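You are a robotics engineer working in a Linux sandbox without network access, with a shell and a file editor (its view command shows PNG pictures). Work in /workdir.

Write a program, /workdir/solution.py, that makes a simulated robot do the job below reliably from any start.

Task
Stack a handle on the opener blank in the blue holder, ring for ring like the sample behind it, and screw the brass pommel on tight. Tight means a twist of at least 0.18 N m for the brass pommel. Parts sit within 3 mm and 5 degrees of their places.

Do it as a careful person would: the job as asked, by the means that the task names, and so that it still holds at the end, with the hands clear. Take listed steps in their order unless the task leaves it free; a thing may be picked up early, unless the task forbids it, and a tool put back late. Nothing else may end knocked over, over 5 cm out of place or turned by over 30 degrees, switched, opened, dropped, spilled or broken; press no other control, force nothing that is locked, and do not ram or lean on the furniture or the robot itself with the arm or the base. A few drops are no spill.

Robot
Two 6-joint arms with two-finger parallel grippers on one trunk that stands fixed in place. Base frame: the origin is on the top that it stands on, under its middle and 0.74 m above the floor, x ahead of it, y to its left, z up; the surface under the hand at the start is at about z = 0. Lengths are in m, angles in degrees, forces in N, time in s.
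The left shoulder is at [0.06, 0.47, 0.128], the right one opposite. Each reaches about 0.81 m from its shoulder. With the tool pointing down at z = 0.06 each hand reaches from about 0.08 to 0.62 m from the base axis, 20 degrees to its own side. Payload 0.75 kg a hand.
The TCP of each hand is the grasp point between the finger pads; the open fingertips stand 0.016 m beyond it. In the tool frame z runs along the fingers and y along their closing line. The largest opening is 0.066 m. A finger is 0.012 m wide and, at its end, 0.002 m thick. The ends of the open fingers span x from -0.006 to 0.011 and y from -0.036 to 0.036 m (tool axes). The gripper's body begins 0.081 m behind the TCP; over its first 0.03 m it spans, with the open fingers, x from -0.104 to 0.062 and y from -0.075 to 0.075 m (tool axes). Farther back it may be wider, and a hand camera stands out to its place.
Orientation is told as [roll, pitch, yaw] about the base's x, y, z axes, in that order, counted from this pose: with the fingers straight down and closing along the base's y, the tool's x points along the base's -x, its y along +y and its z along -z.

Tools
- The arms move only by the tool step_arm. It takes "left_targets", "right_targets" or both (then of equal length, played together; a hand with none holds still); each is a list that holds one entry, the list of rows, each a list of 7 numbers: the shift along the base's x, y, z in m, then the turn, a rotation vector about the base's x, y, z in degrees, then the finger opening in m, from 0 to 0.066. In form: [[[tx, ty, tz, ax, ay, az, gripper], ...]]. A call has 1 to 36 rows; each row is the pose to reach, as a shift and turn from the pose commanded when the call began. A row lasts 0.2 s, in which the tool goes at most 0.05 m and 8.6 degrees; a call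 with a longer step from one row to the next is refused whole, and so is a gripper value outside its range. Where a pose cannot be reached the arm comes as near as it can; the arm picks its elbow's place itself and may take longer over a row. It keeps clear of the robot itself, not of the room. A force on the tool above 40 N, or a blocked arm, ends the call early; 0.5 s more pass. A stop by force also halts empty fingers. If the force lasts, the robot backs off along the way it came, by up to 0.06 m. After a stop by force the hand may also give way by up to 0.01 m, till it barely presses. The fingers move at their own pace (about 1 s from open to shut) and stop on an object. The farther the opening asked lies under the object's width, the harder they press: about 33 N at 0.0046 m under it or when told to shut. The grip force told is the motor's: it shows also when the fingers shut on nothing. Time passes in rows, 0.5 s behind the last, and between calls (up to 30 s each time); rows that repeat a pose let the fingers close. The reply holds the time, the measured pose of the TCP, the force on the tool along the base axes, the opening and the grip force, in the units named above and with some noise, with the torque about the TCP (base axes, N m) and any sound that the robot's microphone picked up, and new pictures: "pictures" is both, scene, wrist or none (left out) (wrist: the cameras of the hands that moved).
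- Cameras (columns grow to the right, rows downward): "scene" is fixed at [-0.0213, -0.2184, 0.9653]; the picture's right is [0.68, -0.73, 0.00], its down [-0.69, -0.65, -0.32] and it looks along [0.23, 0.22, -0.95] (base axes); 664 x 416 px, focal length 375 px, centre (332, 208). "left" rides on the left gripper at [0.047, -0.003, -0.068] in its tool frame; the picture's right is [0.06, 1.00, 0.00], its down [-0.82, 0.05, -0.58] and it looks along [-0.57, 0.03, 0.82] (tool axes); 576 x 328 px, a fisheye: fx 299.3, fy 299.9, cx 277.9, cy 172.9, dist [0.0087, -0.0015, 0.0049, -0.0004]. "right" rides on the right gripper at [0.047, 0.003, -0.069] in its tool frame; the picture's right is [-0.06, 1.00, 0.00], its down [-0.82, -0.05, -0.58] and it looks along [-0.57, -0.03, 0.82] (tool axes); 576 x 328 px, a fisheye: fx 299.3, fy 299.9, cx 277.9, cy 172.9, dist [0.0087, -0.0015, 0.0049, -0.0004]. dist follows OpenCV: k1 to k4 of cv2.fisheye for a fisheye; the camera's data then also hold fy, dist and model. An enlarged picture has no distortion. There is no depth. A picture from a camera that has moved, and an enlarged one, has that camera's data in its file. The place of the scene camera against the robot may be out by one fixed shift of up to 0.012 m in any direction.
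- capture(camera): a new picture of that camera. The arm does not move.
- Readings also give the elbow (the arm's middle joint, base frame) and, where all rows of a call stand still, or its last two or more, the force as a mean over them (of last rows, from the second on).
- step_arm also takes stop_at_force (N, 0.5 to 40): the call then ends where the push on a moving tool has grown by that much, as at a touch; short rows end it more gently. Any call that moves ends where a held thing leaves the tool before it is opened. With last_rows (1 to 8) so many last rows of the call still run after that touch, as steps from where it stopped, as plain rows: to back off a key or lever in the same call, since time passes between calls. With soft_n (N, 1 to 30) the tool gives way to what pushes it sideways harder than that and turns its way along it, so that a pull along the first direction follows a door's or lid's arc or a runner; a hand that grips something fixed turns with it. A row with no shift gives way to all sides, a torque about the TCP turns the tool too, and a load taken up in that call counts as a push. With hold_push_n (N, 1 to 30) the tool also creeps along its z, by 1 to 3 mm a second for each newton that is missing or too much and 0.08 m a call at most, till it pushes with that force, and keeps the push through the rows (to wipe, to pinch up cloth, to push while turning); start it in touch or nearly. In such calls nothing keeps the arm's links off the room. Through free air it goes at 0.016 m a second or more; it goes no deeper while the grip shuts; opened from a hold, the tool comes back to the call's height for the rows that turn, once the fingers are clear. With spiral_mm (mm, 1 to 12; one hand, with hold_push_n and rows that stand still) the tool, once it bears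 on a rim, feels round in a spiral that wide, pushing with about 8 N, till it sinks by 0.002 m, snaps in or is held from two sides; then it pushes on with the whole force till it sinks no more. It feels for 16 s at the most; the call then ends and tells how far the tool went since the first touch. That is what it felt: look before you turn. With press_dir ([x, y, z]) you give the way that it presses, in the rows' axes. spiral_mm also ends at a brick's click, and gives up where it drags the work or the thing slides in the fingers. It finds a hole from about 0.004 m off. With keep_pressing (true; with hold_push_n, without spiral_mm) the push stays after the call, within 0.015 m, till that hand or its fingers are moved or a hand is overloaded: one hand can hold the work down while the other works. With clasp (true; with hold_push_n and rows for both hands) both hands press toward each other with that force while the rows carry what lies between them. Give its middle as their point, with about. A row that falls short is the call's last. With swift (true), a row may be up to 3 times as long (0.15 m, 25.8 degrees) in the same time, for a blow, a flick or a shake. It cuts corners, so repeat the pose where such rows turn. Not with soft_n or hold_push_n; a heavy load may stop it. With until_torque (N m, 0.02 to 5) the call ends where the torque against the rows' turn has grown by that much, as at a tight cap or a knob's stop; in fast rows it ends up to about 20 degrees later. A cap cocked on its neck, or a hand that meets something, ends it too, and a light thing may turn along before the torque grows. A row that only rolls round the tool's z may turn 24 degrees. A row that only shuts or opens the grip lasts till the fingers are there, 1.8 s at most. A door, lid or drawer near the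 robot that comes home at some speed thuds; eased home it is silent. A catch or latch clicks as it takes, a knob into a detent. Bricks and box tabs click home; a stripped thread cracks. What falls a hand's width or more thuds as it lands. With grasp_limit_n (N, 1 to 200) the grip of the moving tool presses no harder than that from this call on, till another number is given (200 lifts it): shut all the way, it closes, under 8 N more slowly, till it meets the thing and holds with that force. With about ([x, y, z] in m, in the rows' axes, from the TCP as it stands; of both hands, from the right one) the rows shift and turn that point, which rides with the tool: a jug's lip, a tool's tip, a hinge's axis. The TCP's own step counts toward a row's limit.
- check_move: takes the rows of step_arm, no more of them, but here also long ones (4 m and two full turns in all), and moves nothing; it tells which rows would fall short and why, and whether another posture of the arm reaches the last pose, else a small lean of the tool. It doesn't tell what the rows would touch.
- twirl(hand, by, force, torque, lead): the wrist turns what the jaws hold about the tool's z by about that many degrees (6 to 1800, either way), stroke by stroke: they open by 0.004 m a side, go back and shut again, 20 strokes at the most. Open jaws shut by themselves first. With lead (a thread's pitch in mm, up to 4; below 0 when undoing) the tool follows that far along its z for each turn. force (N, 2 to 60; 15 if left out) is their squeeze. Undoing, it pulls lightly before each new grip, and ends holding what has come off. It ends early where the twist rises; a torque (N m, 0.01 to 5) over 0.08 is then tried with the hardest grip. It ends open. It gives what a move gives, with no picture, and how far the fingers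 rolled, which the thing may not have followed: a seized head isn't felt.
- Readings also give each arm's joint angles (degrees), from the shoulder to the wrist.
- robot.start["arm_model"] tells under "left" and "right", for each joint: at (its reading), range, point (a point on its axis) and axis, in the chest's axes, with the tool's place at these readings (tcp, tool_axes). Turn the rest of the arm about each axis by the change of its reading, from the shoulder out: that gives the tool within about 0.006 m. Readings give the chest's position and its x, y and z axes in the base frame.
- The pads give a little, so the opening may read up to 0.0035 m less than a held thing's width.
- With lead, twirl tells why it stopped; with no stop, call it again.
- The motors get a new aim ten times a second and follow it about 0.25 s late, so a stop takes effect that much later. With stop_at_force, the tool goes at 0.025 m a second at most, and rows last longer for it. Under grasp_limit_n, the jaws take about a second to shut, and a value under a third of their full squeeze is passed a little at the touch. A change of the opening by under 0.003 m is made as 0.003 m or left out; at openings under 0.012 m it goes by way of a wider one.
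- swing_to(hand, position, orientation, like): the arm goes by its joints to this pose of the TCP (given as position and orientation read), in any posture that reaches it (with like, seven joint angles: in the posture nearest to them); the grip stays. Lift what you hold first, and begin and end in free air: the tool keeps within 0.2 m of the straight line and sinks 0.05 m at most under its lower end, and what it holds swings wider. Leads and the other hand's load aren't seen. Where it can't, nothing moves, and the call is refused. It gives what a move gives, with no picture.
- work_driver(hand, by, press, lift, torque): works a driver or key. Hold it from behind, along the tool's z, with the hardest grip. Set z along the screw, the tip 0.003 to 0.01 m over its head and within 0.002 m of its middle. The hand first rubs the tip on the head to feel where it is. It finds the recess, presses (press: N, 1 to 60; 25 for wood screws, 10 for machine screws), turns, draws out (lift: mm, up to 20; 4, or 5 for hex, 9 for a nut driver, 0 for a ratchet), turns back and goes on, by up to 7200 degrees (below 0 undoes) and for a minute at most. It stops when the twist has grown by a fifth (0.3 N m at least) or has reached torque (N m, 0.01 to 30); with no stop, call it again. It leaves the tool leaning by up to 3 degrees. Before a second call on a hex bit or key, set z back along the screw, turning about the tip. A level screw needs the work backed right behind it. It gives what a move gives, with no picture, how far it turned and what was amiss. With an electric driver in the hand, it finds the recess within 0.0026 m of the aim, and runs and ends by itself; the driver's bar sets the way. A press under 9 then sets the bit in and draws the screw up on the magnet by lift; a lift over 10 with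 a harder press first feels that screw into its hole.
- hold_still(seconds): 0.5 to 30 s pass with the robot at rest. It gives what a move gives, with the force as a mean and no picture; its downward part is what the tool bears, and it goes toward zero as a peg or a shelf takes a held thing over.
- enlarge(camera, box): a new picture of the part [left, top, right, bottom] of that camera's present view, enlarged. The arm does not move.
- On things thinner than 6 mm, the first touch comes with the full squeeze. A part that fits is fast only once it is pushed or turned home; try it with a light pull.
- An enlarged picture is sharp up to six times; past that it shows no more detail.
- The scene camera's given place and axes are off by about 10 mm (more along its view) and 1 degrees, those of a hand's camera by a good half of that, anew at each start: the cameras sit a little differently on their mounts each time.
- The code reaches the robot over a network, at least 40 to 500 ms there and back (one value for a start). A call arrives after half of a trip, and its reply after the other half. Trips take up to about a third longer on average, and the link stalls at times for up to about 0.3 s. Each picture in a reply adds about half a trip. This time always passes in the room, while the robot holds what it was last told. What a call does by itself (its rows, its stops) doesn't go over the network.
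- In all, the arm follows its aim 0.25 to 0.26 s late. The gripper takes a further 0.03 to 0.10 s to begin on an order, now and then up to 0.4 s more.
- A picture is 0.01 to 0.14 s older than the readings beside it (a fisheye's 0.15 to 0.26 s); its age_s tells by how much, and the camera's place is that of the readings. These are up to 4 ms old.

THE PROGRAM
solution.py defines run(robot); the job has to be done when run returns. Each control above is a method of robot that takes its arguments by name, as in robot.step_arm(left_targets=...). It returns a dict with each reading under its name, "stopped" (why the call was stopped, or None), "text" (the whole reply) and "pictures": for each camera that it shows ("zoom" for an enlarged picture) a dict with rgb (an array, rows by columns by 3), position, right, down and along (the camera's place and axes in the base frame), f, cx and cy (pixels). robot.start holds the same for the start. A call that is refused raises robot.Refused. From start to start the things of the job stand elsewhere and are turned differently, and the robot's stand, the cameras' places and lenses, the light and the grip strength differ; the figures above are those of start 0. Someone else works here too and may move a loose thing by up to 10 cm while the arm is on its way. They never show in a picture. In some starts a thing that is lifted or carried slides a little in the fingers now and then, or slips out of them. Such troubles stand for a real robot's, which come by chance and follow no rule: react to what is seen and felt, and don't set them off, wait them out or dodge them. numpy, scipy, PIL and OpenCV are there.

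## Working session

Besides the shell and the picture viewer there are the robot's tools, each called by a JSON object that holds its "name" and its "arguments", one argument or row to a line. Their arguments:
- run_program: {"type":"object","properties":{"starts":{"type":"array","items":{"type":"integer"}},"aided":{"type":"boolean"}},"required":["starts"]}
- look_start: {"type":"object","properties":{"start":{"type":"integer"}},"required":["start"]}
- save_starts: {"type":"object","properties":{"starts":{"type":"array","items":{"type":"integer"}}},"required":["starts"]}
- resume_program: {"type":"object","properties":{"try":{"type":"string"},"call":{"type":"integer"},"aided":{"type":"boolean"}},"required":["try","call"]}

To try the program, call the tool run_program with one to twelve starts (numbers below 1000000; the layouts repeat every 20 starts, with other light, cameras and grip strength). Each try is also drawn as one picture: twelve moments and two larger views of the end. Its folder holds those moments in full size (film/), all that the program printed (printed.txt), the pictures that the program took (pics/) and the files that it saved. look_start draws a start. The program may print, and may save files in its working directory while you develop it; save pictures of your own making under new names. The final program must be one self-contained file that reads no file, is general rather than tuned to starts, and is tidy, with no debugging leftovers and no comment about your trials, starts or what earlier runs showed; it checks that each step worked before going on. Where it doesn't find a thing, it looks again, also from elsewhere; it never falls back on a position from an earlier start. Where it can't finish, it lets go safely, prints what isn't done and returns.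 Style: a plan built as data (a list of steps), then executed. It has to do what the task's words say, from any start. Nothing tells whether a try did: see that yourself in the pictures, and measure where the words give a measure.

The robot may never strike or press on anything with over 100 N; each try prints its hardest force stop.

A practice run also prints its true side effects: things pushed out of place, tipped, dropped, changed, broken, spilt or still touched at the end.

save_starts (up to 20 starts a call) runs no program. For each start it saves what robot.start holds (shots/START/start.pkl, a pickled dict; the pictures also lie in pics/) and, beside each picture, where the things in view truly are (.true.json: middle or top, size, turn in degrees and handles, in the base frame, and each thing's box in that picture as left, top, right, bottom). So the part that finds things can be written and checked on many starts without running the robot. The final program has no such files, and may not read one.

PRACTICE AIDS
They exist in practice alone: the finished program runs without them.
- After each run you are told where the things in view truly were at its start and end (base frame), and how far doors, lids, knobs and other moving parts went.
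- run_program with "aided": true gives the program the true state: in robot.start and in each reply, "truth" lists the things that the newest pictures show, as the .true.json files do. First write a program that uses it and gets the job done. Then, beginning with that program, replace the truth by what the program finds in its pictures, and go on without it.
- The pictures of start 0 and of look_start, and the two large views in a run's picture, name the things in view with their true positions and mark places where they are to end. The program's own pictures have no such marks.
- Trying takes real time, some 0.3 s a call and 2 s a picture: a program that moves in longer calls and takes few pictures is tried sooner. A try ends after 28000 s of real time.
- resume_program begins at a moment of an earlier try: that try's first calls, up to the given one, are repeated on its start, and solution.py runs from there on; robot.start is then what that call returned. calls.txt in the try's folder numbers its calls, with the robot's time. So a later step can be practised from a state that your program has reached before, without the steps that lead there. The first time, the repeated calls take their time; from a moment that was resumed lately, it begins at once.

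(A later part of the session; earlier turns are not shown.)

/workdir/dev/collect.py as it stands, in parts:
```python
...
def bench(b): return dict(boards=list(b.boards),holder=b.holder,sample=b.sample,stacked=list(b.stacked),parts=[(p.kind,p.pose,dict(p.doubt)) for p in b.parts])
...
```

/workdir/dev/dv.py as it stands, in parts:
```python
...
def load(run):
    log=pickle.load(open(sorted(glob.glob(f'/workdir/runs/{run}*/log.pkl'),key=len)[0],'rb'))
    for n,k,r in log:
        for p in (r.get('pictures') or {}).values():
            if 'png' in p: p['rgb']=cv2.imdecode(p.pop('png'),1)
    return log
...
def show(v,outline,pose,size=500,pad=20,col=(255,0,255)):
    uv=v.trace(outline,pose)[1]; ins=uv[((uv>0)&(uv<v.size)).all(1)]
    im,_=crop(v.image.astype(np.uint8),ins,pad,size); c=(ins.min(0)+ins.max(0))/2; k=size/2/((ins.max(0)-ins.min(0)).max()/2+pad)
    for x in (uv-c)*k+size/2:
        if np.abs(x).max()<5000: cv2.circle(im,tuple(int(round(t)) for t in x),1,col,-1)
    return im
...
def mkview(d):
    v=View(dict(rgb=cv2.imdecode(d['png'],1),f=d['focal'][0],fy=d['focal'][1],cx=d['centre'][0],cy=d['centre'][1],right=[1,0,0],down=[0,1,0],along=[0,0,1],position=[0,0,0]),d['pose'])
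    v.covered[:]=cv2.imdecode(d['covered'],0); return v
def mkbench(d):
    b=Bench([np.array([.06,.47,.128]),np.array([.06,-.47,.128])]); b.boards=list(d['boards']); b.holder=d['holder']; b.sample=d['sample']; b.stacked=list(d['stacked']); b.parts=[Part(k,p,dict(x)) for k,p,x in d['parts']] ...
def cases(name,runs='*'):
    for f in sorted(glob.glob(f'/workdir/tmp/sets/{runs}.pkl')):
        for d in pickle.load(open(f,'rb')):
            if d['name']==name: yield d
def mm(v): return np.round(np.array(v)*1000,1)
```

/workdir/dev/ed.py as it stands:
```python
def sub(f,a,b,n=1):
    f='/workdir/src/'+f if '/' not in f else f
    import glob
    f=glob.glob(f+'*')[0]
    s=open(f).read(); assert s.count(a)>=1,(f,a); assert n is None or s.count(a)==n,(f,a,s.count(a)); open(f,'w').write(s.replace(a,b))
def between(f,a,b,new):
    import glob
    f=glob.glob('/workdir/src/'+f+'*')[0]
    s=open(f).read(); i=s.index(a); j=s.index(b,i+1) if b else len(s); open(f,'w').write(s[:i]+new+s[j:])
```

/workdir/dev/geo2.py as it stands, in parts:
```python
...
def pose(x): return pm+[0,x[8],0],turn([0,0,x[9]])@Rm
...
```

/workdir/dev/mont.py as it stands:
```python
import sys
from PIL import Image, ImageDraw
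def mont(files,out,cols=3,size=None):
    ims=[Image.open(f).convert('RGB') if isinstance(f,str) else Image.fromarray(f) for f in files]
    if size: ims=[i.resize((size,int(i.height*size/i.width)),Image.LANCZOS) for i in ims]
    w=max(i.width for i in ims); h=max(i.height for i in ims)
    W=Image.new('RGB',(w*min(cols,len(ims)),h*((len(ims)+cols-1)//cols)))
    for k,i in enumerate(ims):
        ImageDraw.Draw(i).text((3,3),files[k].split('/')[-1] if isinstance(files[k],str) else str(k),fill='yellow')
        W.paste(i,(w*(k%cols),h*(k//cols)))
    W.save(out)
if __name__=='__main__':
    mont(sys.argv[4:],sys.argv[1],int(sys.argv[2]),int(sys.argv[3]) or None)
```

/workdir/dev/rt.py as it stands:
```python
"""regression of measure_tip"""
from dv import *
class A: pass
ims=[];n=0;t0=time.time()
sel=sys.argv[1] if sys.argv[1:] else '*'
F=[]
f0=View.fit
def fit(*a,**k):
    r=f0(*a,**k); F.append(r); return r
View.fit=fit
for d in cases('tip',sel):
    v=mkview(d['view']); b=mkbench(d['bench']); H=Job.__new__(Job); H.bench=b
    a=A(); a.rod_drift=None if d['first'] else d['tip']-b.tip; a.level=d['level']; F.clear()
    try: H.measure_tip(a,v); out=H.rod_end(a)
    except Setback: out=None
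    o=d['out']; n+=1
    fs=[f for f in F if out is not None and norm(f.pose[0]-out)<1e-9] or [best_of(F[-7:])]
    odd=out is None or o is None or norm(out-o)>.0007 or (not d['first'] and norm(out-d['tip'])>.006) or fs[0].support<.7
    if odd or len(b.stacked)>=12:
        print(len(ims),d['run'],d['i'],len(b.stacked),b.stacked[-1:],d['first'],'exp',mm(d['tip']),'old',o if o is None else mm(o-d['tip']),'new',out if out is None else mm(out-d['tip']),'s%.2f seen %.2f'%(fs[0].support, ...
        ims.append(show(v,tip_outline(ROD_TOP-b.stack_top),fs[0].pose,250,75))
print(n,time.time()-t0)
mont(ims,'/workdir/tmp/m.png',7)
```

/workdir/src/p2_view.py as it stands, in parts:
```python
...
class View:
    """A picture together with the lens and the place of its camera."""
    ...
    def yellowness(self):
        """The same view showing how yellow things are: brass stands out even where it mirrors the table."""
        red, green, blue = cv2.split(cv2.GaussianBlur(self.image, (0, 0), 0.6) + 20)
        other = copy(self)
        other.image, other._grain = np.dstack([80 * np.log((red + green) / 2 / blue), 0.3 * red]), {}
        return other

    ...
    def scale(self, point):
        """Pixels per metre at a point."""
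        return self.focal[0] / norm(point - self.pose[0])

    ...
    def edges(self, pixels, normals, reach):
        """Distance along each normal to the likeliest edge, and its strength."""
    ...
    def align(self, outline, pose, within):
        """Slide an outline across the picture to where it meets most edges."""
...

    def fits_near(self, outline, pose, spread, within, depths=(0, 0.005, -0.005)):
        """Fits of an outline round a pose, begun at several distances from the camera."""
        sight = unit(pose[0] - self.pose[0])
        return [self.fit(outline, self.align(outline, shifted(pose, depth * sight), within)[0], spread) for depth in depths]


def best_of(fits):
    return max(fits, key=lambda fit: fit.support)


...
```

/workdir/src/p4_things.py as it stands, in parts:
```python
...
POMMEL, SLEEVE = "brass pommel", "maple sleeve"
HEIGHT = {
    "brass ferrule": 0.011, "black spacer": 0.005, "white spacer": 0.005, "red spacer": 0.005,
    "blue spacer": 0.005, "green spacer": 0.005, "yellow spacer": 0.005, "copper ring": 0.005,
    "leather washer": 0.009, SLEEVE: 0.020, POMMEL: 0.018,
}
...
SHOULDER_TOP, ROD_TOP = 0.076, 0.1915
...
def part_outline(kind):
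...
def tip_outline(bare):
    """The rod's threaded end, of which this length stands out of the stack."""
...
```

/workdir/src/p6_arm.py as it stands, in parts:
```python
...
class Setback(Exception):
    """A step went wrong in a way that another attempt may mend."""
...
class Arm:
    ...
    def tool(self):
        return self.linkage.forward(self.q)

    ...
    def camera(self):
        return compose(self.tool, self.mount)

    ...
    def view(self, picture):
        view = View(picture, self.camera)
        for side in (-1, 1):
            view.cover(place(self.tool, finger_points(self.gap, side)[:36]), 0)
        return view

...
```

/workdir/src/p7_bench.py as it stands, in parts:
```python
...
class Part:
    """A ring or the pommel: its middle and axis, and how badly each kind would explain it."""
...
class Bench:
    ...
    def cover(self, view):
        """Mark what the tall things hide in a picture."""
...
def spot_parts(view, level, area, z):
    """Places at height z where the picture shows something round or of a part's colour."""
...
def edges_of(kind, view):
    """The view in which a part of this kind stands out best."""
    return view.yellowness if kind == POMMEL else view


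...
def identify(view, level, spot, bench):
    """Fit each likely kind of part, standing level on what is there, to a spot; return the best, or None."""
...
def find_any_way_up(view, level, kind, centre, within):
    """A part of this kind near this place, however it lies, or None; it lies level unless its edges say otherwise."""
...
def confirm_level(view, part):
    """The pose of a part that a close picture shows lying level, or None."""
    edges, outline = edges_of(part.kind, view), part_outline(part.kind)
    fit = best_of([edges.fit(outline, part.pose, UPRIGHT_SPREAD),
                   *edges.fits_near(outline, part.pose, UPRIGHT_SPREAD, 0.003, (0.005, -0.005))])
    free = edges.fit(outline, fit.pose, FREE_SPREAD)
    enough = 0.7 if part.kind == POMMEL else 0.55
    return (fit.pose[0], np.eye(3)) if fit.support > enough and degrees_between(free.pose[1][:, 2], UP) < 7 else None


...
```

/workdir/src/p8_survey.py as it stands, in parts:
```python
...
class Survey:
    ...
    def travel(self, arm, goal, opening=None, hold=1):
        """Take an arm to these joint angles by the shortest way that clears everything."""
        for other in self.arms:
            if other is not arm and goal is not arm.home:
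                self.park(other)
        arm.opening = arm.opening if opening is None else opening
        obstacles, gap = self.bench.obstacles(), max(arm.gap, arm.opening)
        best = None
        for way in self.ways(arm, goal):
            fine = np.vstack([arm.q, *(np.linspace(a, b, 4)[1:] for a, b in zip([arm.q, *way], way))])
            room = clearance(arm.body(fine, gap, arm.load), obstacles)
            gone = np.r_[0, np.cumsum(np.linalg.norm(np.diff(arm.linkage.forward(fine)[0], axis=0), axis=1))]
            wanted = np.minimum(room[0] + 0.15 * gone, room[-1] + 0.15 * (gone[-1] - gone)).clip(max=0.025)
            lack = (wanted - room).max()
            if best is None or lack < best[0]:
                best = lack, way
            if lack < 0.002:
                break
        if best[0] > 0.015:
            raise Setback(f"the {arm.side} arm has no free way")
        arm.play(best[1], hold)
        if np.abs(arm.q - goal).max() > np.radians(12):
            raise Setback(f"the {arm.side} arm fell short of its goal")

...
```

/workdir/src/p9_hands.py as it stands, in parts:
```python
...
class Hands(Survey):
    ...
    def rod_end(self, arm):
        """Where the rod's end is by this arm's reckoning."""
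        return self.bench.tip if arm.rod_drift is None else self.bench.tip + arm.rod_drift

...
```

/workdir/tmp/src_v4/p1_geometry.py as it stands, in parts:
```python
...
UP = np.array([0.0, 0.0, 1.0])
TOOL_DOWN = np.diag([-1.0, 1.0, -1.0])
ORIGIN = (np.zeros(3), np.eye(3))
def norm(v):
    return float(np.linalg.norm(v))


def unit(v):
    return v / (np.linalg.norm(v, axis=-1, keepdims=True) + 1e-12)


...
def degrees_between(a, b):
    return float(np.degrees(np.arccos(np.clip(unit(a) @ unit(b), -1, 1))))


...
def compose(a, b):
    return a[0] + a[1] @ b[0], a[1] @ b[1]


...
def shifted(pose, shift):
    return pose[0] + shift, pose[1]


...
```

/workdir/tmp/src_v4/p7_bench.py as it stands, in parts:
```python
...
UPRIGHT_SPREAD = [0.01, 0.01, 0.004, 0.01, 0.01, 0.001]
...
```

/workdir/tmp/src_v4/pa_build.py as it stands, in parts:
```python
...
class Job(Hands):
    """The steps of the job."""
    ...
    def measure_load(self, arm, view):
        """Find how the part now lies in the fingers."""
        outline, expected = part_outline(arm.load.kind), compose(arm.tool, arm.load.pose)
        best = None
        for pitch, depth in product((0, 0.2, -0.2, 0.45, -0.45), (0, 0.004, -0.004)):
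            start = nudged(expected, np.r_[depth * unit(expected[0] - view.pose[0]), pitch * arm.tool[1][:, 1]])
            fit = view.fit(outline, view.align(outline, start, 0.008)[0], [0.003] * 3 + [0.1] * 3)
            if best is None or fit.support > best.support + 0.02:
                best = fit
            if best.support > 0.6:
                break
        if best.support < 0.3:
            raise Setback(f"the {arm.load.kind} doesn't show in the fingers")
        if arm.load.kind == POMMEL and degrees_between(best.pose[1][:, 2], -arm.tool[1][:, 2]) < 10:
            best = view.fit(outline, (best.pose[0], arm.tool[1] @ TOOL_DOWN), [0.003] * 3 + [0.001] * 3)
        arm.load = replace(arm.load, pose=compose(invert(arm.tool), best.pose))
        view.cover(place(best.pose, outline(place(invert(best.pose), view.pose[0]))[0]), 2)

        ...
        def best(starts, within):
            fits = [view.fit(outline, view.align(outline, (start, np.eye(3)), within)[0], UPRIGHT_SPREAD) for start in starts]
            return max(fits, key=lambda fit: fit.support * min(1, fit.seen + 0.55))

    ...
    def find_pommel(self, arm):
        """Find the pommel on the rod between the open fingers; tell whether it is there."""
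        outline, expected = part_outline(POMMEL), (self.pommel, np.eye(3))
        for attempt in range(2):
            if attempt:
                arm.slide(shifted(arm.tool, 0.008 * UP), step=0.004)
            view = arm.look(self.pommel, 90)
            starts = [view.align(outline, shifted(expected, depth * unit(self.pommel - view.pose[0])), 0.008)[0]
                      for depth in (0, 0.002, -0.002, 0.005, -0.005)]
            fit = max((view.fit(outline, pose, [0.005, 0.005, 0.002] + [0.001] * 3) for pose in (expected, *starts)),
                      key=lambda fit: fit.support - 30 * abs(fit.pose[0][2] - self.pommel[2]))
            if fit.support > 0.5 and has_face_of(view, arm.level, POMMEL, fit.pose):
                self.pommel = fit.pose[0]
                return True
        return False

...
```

View /workdir/tmp/m.png

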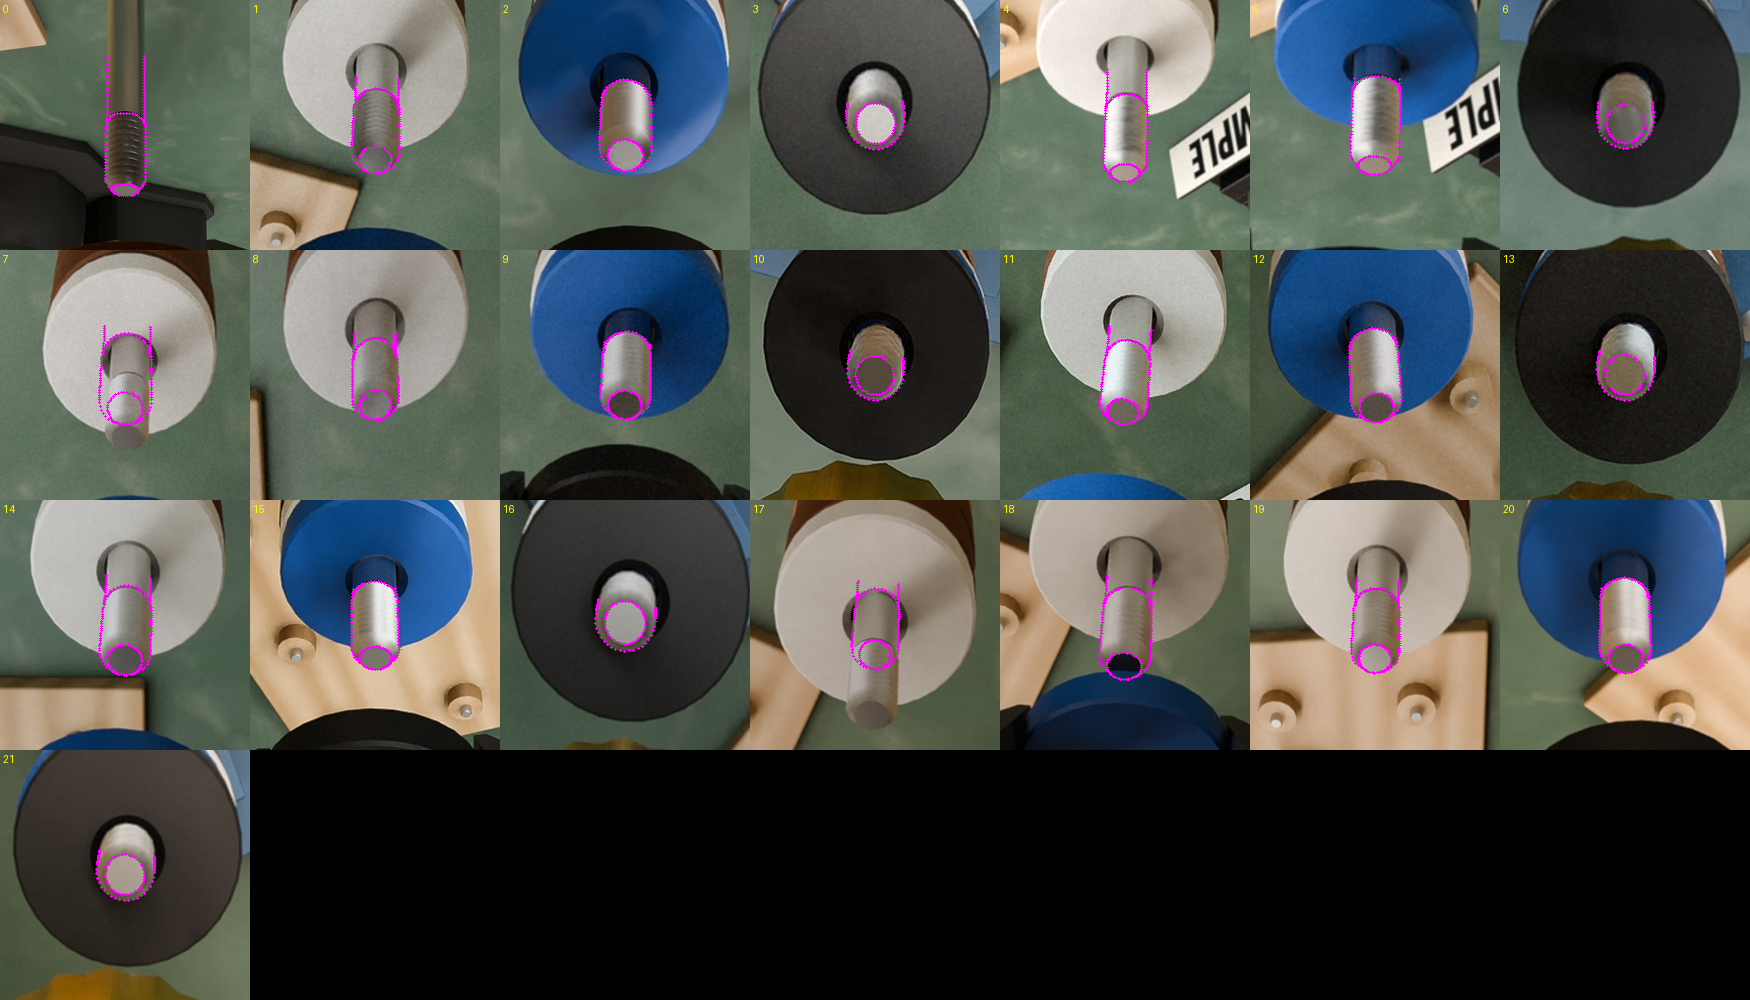

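```bash
cd /workdir/dev; python3 - <<'EOF'
from ed import *
between('pa','        outline, tip = tip_outline(','            arm.rod_drift = None','''        outline, expected = tip_outline(ROD_TOP - self.bench.stack_top), (self.rod_end(arm), np.eye(3))

        def merit(fit):
            return fit.support * min(1, fit.seen + 0.55)

        fits = [*view.fits_near(outline, expected, UPRIGHT_SPREAD, 0.012, (0, 0.005, -0.005, 0.01, -0.01)),
                *view.fits_near(outline, expected, UPRIGHT_SPREAD, 0.003)]
        likeliest = max(fits, key=merit).pose
        for rise in np.arange(-0.012, 0.021, 0.004):
            fits += view.fits_near(outline, shifted(likeliest, rise * UP), UPRIGHT_SPREAD, 0.002, [0])
        fit = max(fits, key=merit)
        arm.rod_drift = fit.pose[0] - self.bench.tip
        if fit.support < 0.72 or fit.seen < 0.9 or norm(arm.rod_drift) > 0.022:
''')
EOF
sed -i 's/if odd or len(b.stacked)>=12:/S.append(fs[0].support)\n    if odd:/; s/^F=\[\]/F=[];S=[]/; s/^print(n,time/print(np.sort(S)[:20].round(2))\nprint(n,time/' rt.py; python3 rt.py
```

```text
0 018_start1 136 4 ['white spacer'] False exp [ 92.8  56.  182.8] old [ 1.7 -2.   5.8] new [ 1.7 -2.   5.8] s0.96 seen 1.00 ODD
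1 026_start20 238 12 ['white spacer'] False exp [255.    5.2 197. ] old None new None s0.70 seen 1.00 ODD
2 026_start27 228 12 ['white spacer'] False exp [148.5  99.8 196.3] old [-0.4  0.8  1.2] new [-0.1  0.3  0.4] s0.88 seen 1.00 ODD
3 026_start34 272 12 ['white spacer'] False exp [242.5  54.6 197.4] old [  0.9  -1.9 -15.3] new [-0.2 -0.4 -0.3] s0.89 seen 1.00 ODD
4 026_start34 274 12 ['white spacer'] False exp [243.4  52.7 182.1] old None new None s0.91 seen 0.84 ODD
[0.7  0.8  0.87 0.88 0.89 0.89 0.89 0.9  0.9  0.9  0.9  0.91 0.91 0.91 0.91 0.91 0.91 0.92 0.92 0.92]
94 21.45974826812744
```

```bash
cd /workdir/dev; python3 - <<'EOF'
from dv import *
d=[d for d in cases('tip','026_start20') if d['i']==238][0]
v=mkview(d['view']); b=mkbench(d['bench']); ol=tip_outline(ROD_TOP-b.stack_top); e=(d['tip'],np.eye(3))
ims=[show(v,ol,e,400,75)]
f=v.fit(ol,e,UPRIGHT_SPREAD); print(mm(f.pose[0]-e[0]),f.support); ims.append(show(v,ol,f.pose,400,75))
for w in (.001,.003,.012):
  for dep in (0,.005,-.005):
    a,s=v.align(ol,shifted(e,dep*unit(e[0]-v.pose[0])),w); f=v.fit(ol,a,UPRIGHT_SPREAD); print(w,dep,mm(a[0]-e[0]),'%.2f'%s,mm(f.pose[0]-e[0]),'%.2f'%f.support)
print(v.scale(e[0]))
mont(ims,'/workdir/tmp/m.png',2)
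EOF
```

```text
[ 0.4 -0.2 -0.6] 0.8629874871803423
0.001 0 [0. 0. 0.] 0.18 [ 0.4 -0.2 -0.6] 0.86
0.001 0.005 [ 2.2 -1.8 -4.1] 0.21 [ 0.5 -0.3 -0.8] 0.86
0.001 -0.005 [-1.8  2.2  4.1] 0.16 [ 0.4 -0.2 -0.6] 0.86
0.003 0 [-2.7  1.5 -2. ] 0.43 [-6.9  8.4 10.4] 0.67
0.003 0.005 [-1.2 -1.4 -5.9] 0.34 [-6.8  8.3 10.2] 0.67
0.003 -0.005 [-4.8  3.3  2.2] 0.43 [-6.9  8.5 10.6] 0.68
0.012 0 [-3.   1.8 -2.3] 0.46 [-5.   5.9  4.2] 0.66
0.012 0.005 [-1.4 -0.4 -6.5] 0.48 [-4.   4.7  1.3] 0.65
0.012 -0.005 [-4.8  3.3  2.2] 0.43 [-6.9  8.5 10.6] 0.68
6934.745379323841
```

```bash
cd /workdir/dev; python3 - <<'EOF'
from ed import *
between('p2','    def fits_near','def best_of','''    def fits_near(self, outline, pose, spread, within, depths=(0, 0.005, -0.005)):
        """Fits of an outline begun at a pose, and round it at several distances from the camera."""
        sight = unit(pose[0] - self.pose[0])
        starts = [self.align(outline, shifted(pose, depth * sight), within)[0] for depth in depths]
        return [self.fit(outline, start, spread) for start in (pose, *starts)]


''')
sub('p7','''    fit = best_of([edges.fit(outline, part.pose, UPRIGHT_SPREAD),
                   *edges.fits_near(outline, part.pose, UPRIGHT_SPREAD, 0.003, (0.005, -0.005))])
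''','''    fit = best_of(edges.fits_near(outline, part.pose, UPRIGHT_SPREAD, 0.003, (0.005, -0.005)))
''')
sub('pa','''        fits = [*view.fits_near(outline, expected, UPRIGHT_SPREAD, 0.012, (0, 0.005, -0.005, 0.01, -0.01)),
                *view.fits_near(outline, expected, UPRIGHT_SPREAD, 0.003)]
''','''        fits = view.fits_near(outline, expected, UPRIGHT_SPREAD, 0.012, (0, 0.005, -0.005, 0.01, -0.01))
''')
sub('pa','''            starts = [view.align(outline, shifted(expected, depth * unit(self.pommel - view.pose[0])), 0.008)[0]
                      for depth in (0, 0.002, -0.002, 0.005, -0.005)]
            fit = max((view.fit(outline, pose, [0.005, 0.005, 0.002] + [0.001] * 3) for pose in (expected, *starts)),
                      key=lambda fit: fit.support - 30 * abs(fit.pose[0][2] - self.pommel[2]))
''','''            fits = view.yellowness.fits_near(outline, expected, [0.005, 0.005, 0.002] + [0.001] * 3, 0.008,
                                             (0, 0.002, -0.002, 0.005, -0.005))
            fit = max(fits, key=lambda fit: fit.support - 30 * abs(fit.pose[0][2] - self.pommel[2]))
''')
sub('pa','''        best = None
        for pitch, depth in product((0, 0.2''','''        edges, best = edges_of(arm.load.kind, view), None
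        for pitch, depth in product((0, 0.2''')
sub('pa','fit = view.fit(outline, view.align(outline, start, 0.008)[0], [0.003] * 3 + [0.1] * 3)','fit = edges.fit(outline, edges.align(outline, start, 0.008)[0], [0.003] * 3 + [0.1] * 3)')
sub('pa','best = view.fit(outline, (best.pose[0], arm.tool[1] @ TOOL_DOWN)','best = edges.fit(outline, (best.pose[0], arm.tool[1] @ TOOL_DOWN)')
EOF
python3 rt.py; cat > rl.py <<'EOF'
from dv import *
class A: pass
ims=[]; F=[]
sel=sys.argv[1] if sys.argv[1:] else '*'
f0=View.fit
def fit(*a,**k):
    r=f0(*a,**k); F.append(r); return r
View.fit=fit
for d in cases('load',sel):
    if d['kind']!=POMMEL: continue
    v=mkview(d['view']); H=Job.__new__(Job); a=A(); a.tool=d['tool']; a.load=Part(d['kind'],d['pose']); F.clear()
    try: H.measure_load(a,v); out=a.load.pose
    except Setback: out=None
    f=lambda x:None if x is None else '%s t%.0f'%(mm(x[0]),degrees_between(x[1][:,2],-UP))
    print(len(ims),d['run'],d['i'],'was',f(d['pose']),'old',f(d['out']),'new',f(out),['%.0f:%.2f'%(degrees_between(x.pose[1][:,2],-a.tool[1][:,2]),x.support) for x in F])
    ims.append(show(v,part_outline(POMMEL),compose(a.tool,out or d['pose']),250,30))
ol=part_outline(POMMEL)
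for d in cases('pommel',sel):
    v=mkview(d['view']); H=Job.__new__(Job); H.pommel=d['pose']; a=A(); a.level=d['level']; a.look=lambda *x:v; a.slide=lambda *x,**k:None; a.tool=ORIGIN; F.clear()
    r=H.find_pommel(a); s=[f.support for f in F if norm(f.pose[0]-H.pommel)<1e-9]
    print(len(ims),d['run'],d['i'],r,'old',mm(d['out']-d['pose']),'new',mm(H.pommel-d['pose']),np.round(s,2))
    if len(ims)<28: ims.append(show(v,ol,(H.pommel,np.eye(3)),250,30))
mont(ims,'/workdir/tmp/m.png',7)
EOF
python3 rl.py
```

```text
0 018_start1 136 4 ['white spacer'] False exp [ 92.8  56.  182.8] old [ 1.7 -2.   5.8] new [ 1.7 -2.   5.8] s0.96 seen 1.00 ODD
1 026_start20 238 12 ['white spacer'] False exp [255.    5.2 197. ] old None new [ 0.4 -0.2 -0.6] s0.86 seen 1.00 ODD
2 026_start27 228 12 ['white spacer'] False exp [148.5  99.8 196.3] old [-0.4  0.8  1.2] new [-0.1  0.3  0.4] s0.88 seen 1.00 ODD
3 026_start34 272 12 ['white spacer'] False exp [242.5  54.6 197.4] old [  0.9  -1.9 -15.3] new [-0.1 -0.5 -0.4] s0.89 seen 1.00 ODD
4 026_start34 274 12 ['white spacer'] False exp [243.4  52.7 182.1] old None new None s0.68 seen 0.39 ODD
[0.68 0.8  0.86 0.87 0.88 0.89 0.89 0.89 0.9  0.9  0.9  0.9  0.91 0.91 0.91 0.91 0.91 0.92 0.92 0.92]
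94 23.628495693206787
0 018_start1 324 was [2.  0.  7.5] t0 old [0.5 0.7 7.6] t0 new [0.3 0.7 7.9] t0 ['4:0.77', '0:0.72']
1 018_start1 328 was [0.5 0.7 7.6] t0 old [1.3 0.7 5.9] t0 new [-0.1  0.9  7.9] t11 ['11:0.62']
2 018_start3 270 was [0.2 0.  8.9] t0 old [0.1 0.3 9.1] t0 new [-0.1  0.3  9.5] t0 ['2:0.82', '0:0.81']
3 018_start3 274 was [0.1 0.3 9.1] t0 old [0.2 0.3 9. ] t0 new [0.3 0.3 8.9] t0 ['5:0.78', '0:0.76']
4 026_start20 276 was [1.4 0.  8.2] t0 old [2.6 0.  6.7] t0 new [ 2.4 -0.   7. ] t0 ['2:0.85', '0:0.84']
5 026_start20 281 was [2.6 0.  6.7] t0 old [2.7 0.1 6.7] t0 new [2.7 0.1 6.8] t0 ['5:0.84', '0:0.85']
6 026_start24 297 was [ 2.1  0.  12.2] t0 old [ 4.3 -0.3  9.1] t0 new [ 4.  -0.4  9.6] t0 ['4:0.75', '0:0.73']
7 026_start24 303 was [ 4.3 -0.3  9.1] t0 old [ 5.  -0.3  8.2] t0 new [ 5.  -0.3  8.2] t0 ['2:0.82', '0:0.82']
8 026_start27 304 was [ 1.9 -0.   8.6] t0 old [1.8 0.8 8.1] t0 new [1.6 0.8 8.3] t0 ['1:0.76', '0:0.78']
9 026_start27 308 was [1.8 0.8 8.1] t0 old [1.9 0.8 7.9] t0 new [2.  0.9 7.7] t0 ['2:0.74', '0:0.75']
10 026_start34 322 was [ 1.1 -0.  11.5] t0 old [4.7 0.1 5. ] t0 new [ 3.9 -0.2  5.9] t13 ['13:0.63']
11 026_start34 326 was [4.7 0.1 5. ] t0 old [4.9 0.1 4.9] t0 new [5.1 0.2 4.6] t0 ['1:0.81', '0:0.80']
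12 026_start20 285 True old [1.  1.2 1.1] new [0.9 1.1 0.9] [0.8]
13 026_start20 291 True old [ 0.2  0.7 -1.2] new [ 0.1  0.6 -1.5] [0.82]
14 026_start20 296 True old [-0.1 -0.3 -0.3] new [-0.2 -0.4 -0.6] [0.81]
15 026_start20 303 True old [ 0.1  0.4 -0.1] new [-0.   0.4 -0.3] [0.83]
16 026_start20 311 True old [-0.1  0.2  0.4] new [-0.2  0.   0.1] [0.82]
17 026_start20 323 True old [-0.3 -0.5 -0.4] new [-0.4 -0.6 -0.7] [0.86]
18 026_start24 307 True old [ 1.6 -0.8  0.4] new [ 1.5 -0.7 -0.1] [0.75]
19 026_start24 316 True old [0.4 0.4 0. ] new [ 0.3  0.5 -0.4] [0.77]
20 026_start24 321 True old [ 0.3  0.3 -0.3] new [ 0.2  0.6 -0.9] [0.79]
21 026_start24 326 True old [-0.5 -0.3  0. ] new [-0.5 -0.1 -0.7] [0.78]
22 026_start24 332 True old [ 0.  -0.1  0.1] new [-0.   0.2 -0.7] [0.78]
23 026_start24 343 True old [ 0.2  0.  -0. ] new [ 0.1  0.3 -1. ] [0.78]
24 026_start27 312 True old [0.3 0.7 0.1] new [ 0.4  0.7 -0.6] [0.73]
25 026_start27 318 True old [-0.   0.2  0. ] new [-0.   0.4 -0.3] [0.75]
26 026_start27 324 True old [ 0.2 -0.2 -0.2] new [ 0.2 -0.1 -0.4] [0.76]
27 026_start27 330 True old [-0.3  0.1  0.3] new [-0.3  0.3 -0.2] [0.75]
28 026_start27 338 True old [-0.  0. -0.] new [-0.   0.2 -0.3] [0.74]
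28 026_start27 351 True old [ 0.  -0.3 -0.1] new [ 0.  -0.2 -0.4] [0.78]
28 026_start34 330 True old [ 0.1 -0.8 -0.6] new [ 0.1 -0.6 -0.9] [0.76]
28 026_start34 337 True old [-0.1  0.3  0.5] new [-0.2  0.6 -0.6] [0.78]
28 026_start34 344 True old [-0.1 -0.1  0.1] new [-0.1  0.  -0.4] [0.75]
28 026_start34 350 True old [ 0.3 -0.3 -0. ] new [ 0.3 -0.2 -0.3] [0.78]
28 026_start34 358 True old [-0.   0.1 -0.1] new [-0.   0.2 -0.4] [0.77]
28 026_start34 369 True old [-0.1  0.2  0.2] new [-0.1  0.4 -0.6] [0.76]
```

```bash
cd /workdir/dev; python3 - <<'EOF'
from ed import *
between('pa','            if best.support > 0.6:','        arm.load = replace(arm.load, pose=compose(invert','''            if best.support > 0.7:
                break
        if best.support < 0.3:
            raise Setback(f"the {arm.load.kind} doesn't show in the fingers")
        if arm.load.kind == POMMEL:
            square = best.pose[0], arm.tool[1] @ TOOL_DOWN
            fit = best_of(edges.fits_near(outline, square, [0.003] * 3 + [0.001] * 3, 0.003, (0.002, -0.002)))
            if fit.support > best.support - 0.07 or degrees_between(best.pose[1][:, 2], square[1][:, 2]) < 7:
                best = fit
''')
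EOF
python3 rl.py | head -12; cat > rl2.py <<'EOF'
from dv import *
class A: pass
ims=[]; F=[]; S=[]
sel=sys.argv[1] if sys.argv[1:] else '*'
f0=View.fit
def fit(*a,**k):
    r=f0(*a,**k); F.append(r); return r
View.fit=fit
for d in cases('load',sel):
    if d['kind']==POMMEL: continue
    v=mkview(d['view']); H=Job.__new__(Job); a=A(); a.tool=d['tool']; a.load=Part(d['kind'],d['pose']); F.clear()
    try: H.measure_load(a,v); out=a.load.pose
    except Setback: out=None
    f=lambda x:None if x is None else '%s %s'%(mm(x[0]),x[1][:,2].round(2))
    s=max(x.support for x in F); S.append(s); o=d['out']
    if out is None or o is None or norm(out[0]-o[0])>.0004 or degrees_between(out[1][:,2],o[1][:,2])>2 or s<.55:
        print(len(ims),d['run'],d['i'],d['kind'],'was',f(d['pose']),'old',f(d['out']),'new',f(out),'%.2f'%s)
        ims.append(show(v,part_outline(d['kind']),compose(a.tool,out or d['pose']),250,30))
print(np.percentile(S,[0,5,25,50,75]).round(2))
if ims: mont(ims,'/workdir/tmp/m.png',7)
EOF
python3 rl2.py
```

```text
0 018_start1 324 was [2.  0.  7.5] t0 old [0.5 0.7 7.6] t0 new [0.3 0.7 7.9] t0 ['4:0.77', '0:0.72', '0:0.72', '0:0.72']
1 018_start1 328 was [0.5 0.7 7.6] t0 old [1.3 0.7 5.9] t0 new [1.1 1.  7. ] t0 ['11:0.62', '11:0.63', '9:0.67', '17:0.67', '13:0.67', '12:0.67', '7:0.65', '2:0.59', '10:0.70', '0:0.65', '0:0.63', '0:0.65']
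2 018_start3 270 was [0.2 0.  8.9] t0 old [0.1 0.3 9.1] t0 new [-0.1  0.3  9.5] t0 ['2:0.82', '0:0.81', '0:0.80', '0:0.81']
3 018_start3 274 was [0.1 0.3 9.1] t0 old [0.2 0.3 9. ] t0 new [0.3 0.3 8.9] t0 ['5:0.78', '0:0.76', '0:0.74', '0:0.75']
4 026_start20 276 was [1.4 0.  8.2] t0 old [2.6 0.  6.7] t0 new [ 2.4 -0.   7. ] t0 ['2:0.85', '0:0.84', '0:0.83', '0:0.84']
5 026_start20 281 was [2.6 0.  6.7] t0 old [2.7 0.1 6.7] t0 new [2.7 0.1 6.8] t0 ['5:0.84', '0:0.85', '0:0.84', '0:0.85']
6 026_start24 297 was [ 2.1  0.  12.2] t0 old [ 4.3 -0.3  9.1] t0 new [ 4.  -0.4  9.5] t0 ['4:0.75', '0:0.73', '0:0.73', '0:0.74']
7 026_start24 303 was [ 4.3 -0.3  9.1] t0 old [ 5.  -0.3  8.2] t0 new [ 5.  -0.3  8.2] t0 ['2:0.82', '0:0.82', '0:0.82', '0:0.82']
8 026_start27 304 was [ 1.9 -0.   8.6] t0 old [1.8 0.8 8.1] t0 new [1.6 0.8 8.3] t0 ['1:0.76', '0:0.78', '0:0.77', '0:0.78']
9 026_start27 308 was [1.8 0.8 8.1] t0 old [1.9 0.8 7.9] t0 new [2.  0.9 7.7] t0 ['2:0.74', '0:0.75', '0:0.74', '0:0.74']
10 026_start34 322 was [ 1.1 -0.  11.5] t0 old [4.7 0.1 5. ] t0 new [4.7 0.2 5.1] t0 ['13:0.63', '2:0.54', '1:0.75', '0:0.80', '0:0.80', '0:0.81']
11 026_start34 326 was [4.7 0.1 5. ] t0 old [4.9 0.1 4.9] t0 new [5.2 0.2 4.6] t0 ['1:0.81', '0:0.80', '0:0.80', '0:0.80']
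[0.77 0.82 0.86 0.88 0.91]
```

```bash
cd /workdir/dev; python3 - <<'EOF'
from ed import *
sub('pa','if best.support < 0.3:','if best.support < 0.45:')
EOF
cat > rn2.py <<'EOF'
from dv import *
sel=sys.argv[1] if sys.argv[1:] else '*'
last={}
f0=fit_doubt
def fit_doubt(v,l,k,fit):
    last['f']=fit; return f0(v,l,k,fit)
for d in cases('note',sel):
    v=mkview(d['view']); b=mkbench(d['bench']); b.cover(v); pt=d['point']
    sp=[s for s in spot_parts(v,d['level'],np.array([pt[:2]-.2,pt[:2]+.2]),.021) if identify(v,d['level'],s,b) is None]
    out=[]
    for s in sp:
        for k in HEIGHT:
            if 'green' in k or 'yellow' in k: continue
            p=find_any_way_up(v,d['level'],k,s,.008)
            if p: out.append('%s s%.2f d%.0f t%.0f %s'%(k,last['f'].support,p.doubt[k],degrees_between(p.axis,UP),mm(p.pose[0]).round()))
    print(d['run'],d['i'],len(sp),out,flush=True)
EOF
timeout 550 python3 rn2.py '026_start[23]4'
```

```text
Traceback (most recent call last):
  File "/workdir/dev/rn2.py", line 15, in <module>
    if p: out.append('%s s%.2f d%.0f t%.0f %s'%(k,last['f'].support,p.doubt[k],degrees_between(p.axis,UP),mm(p.pose[0]).round()))
                                                  ~~~~^^^^^
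KeyError: 'f'
```

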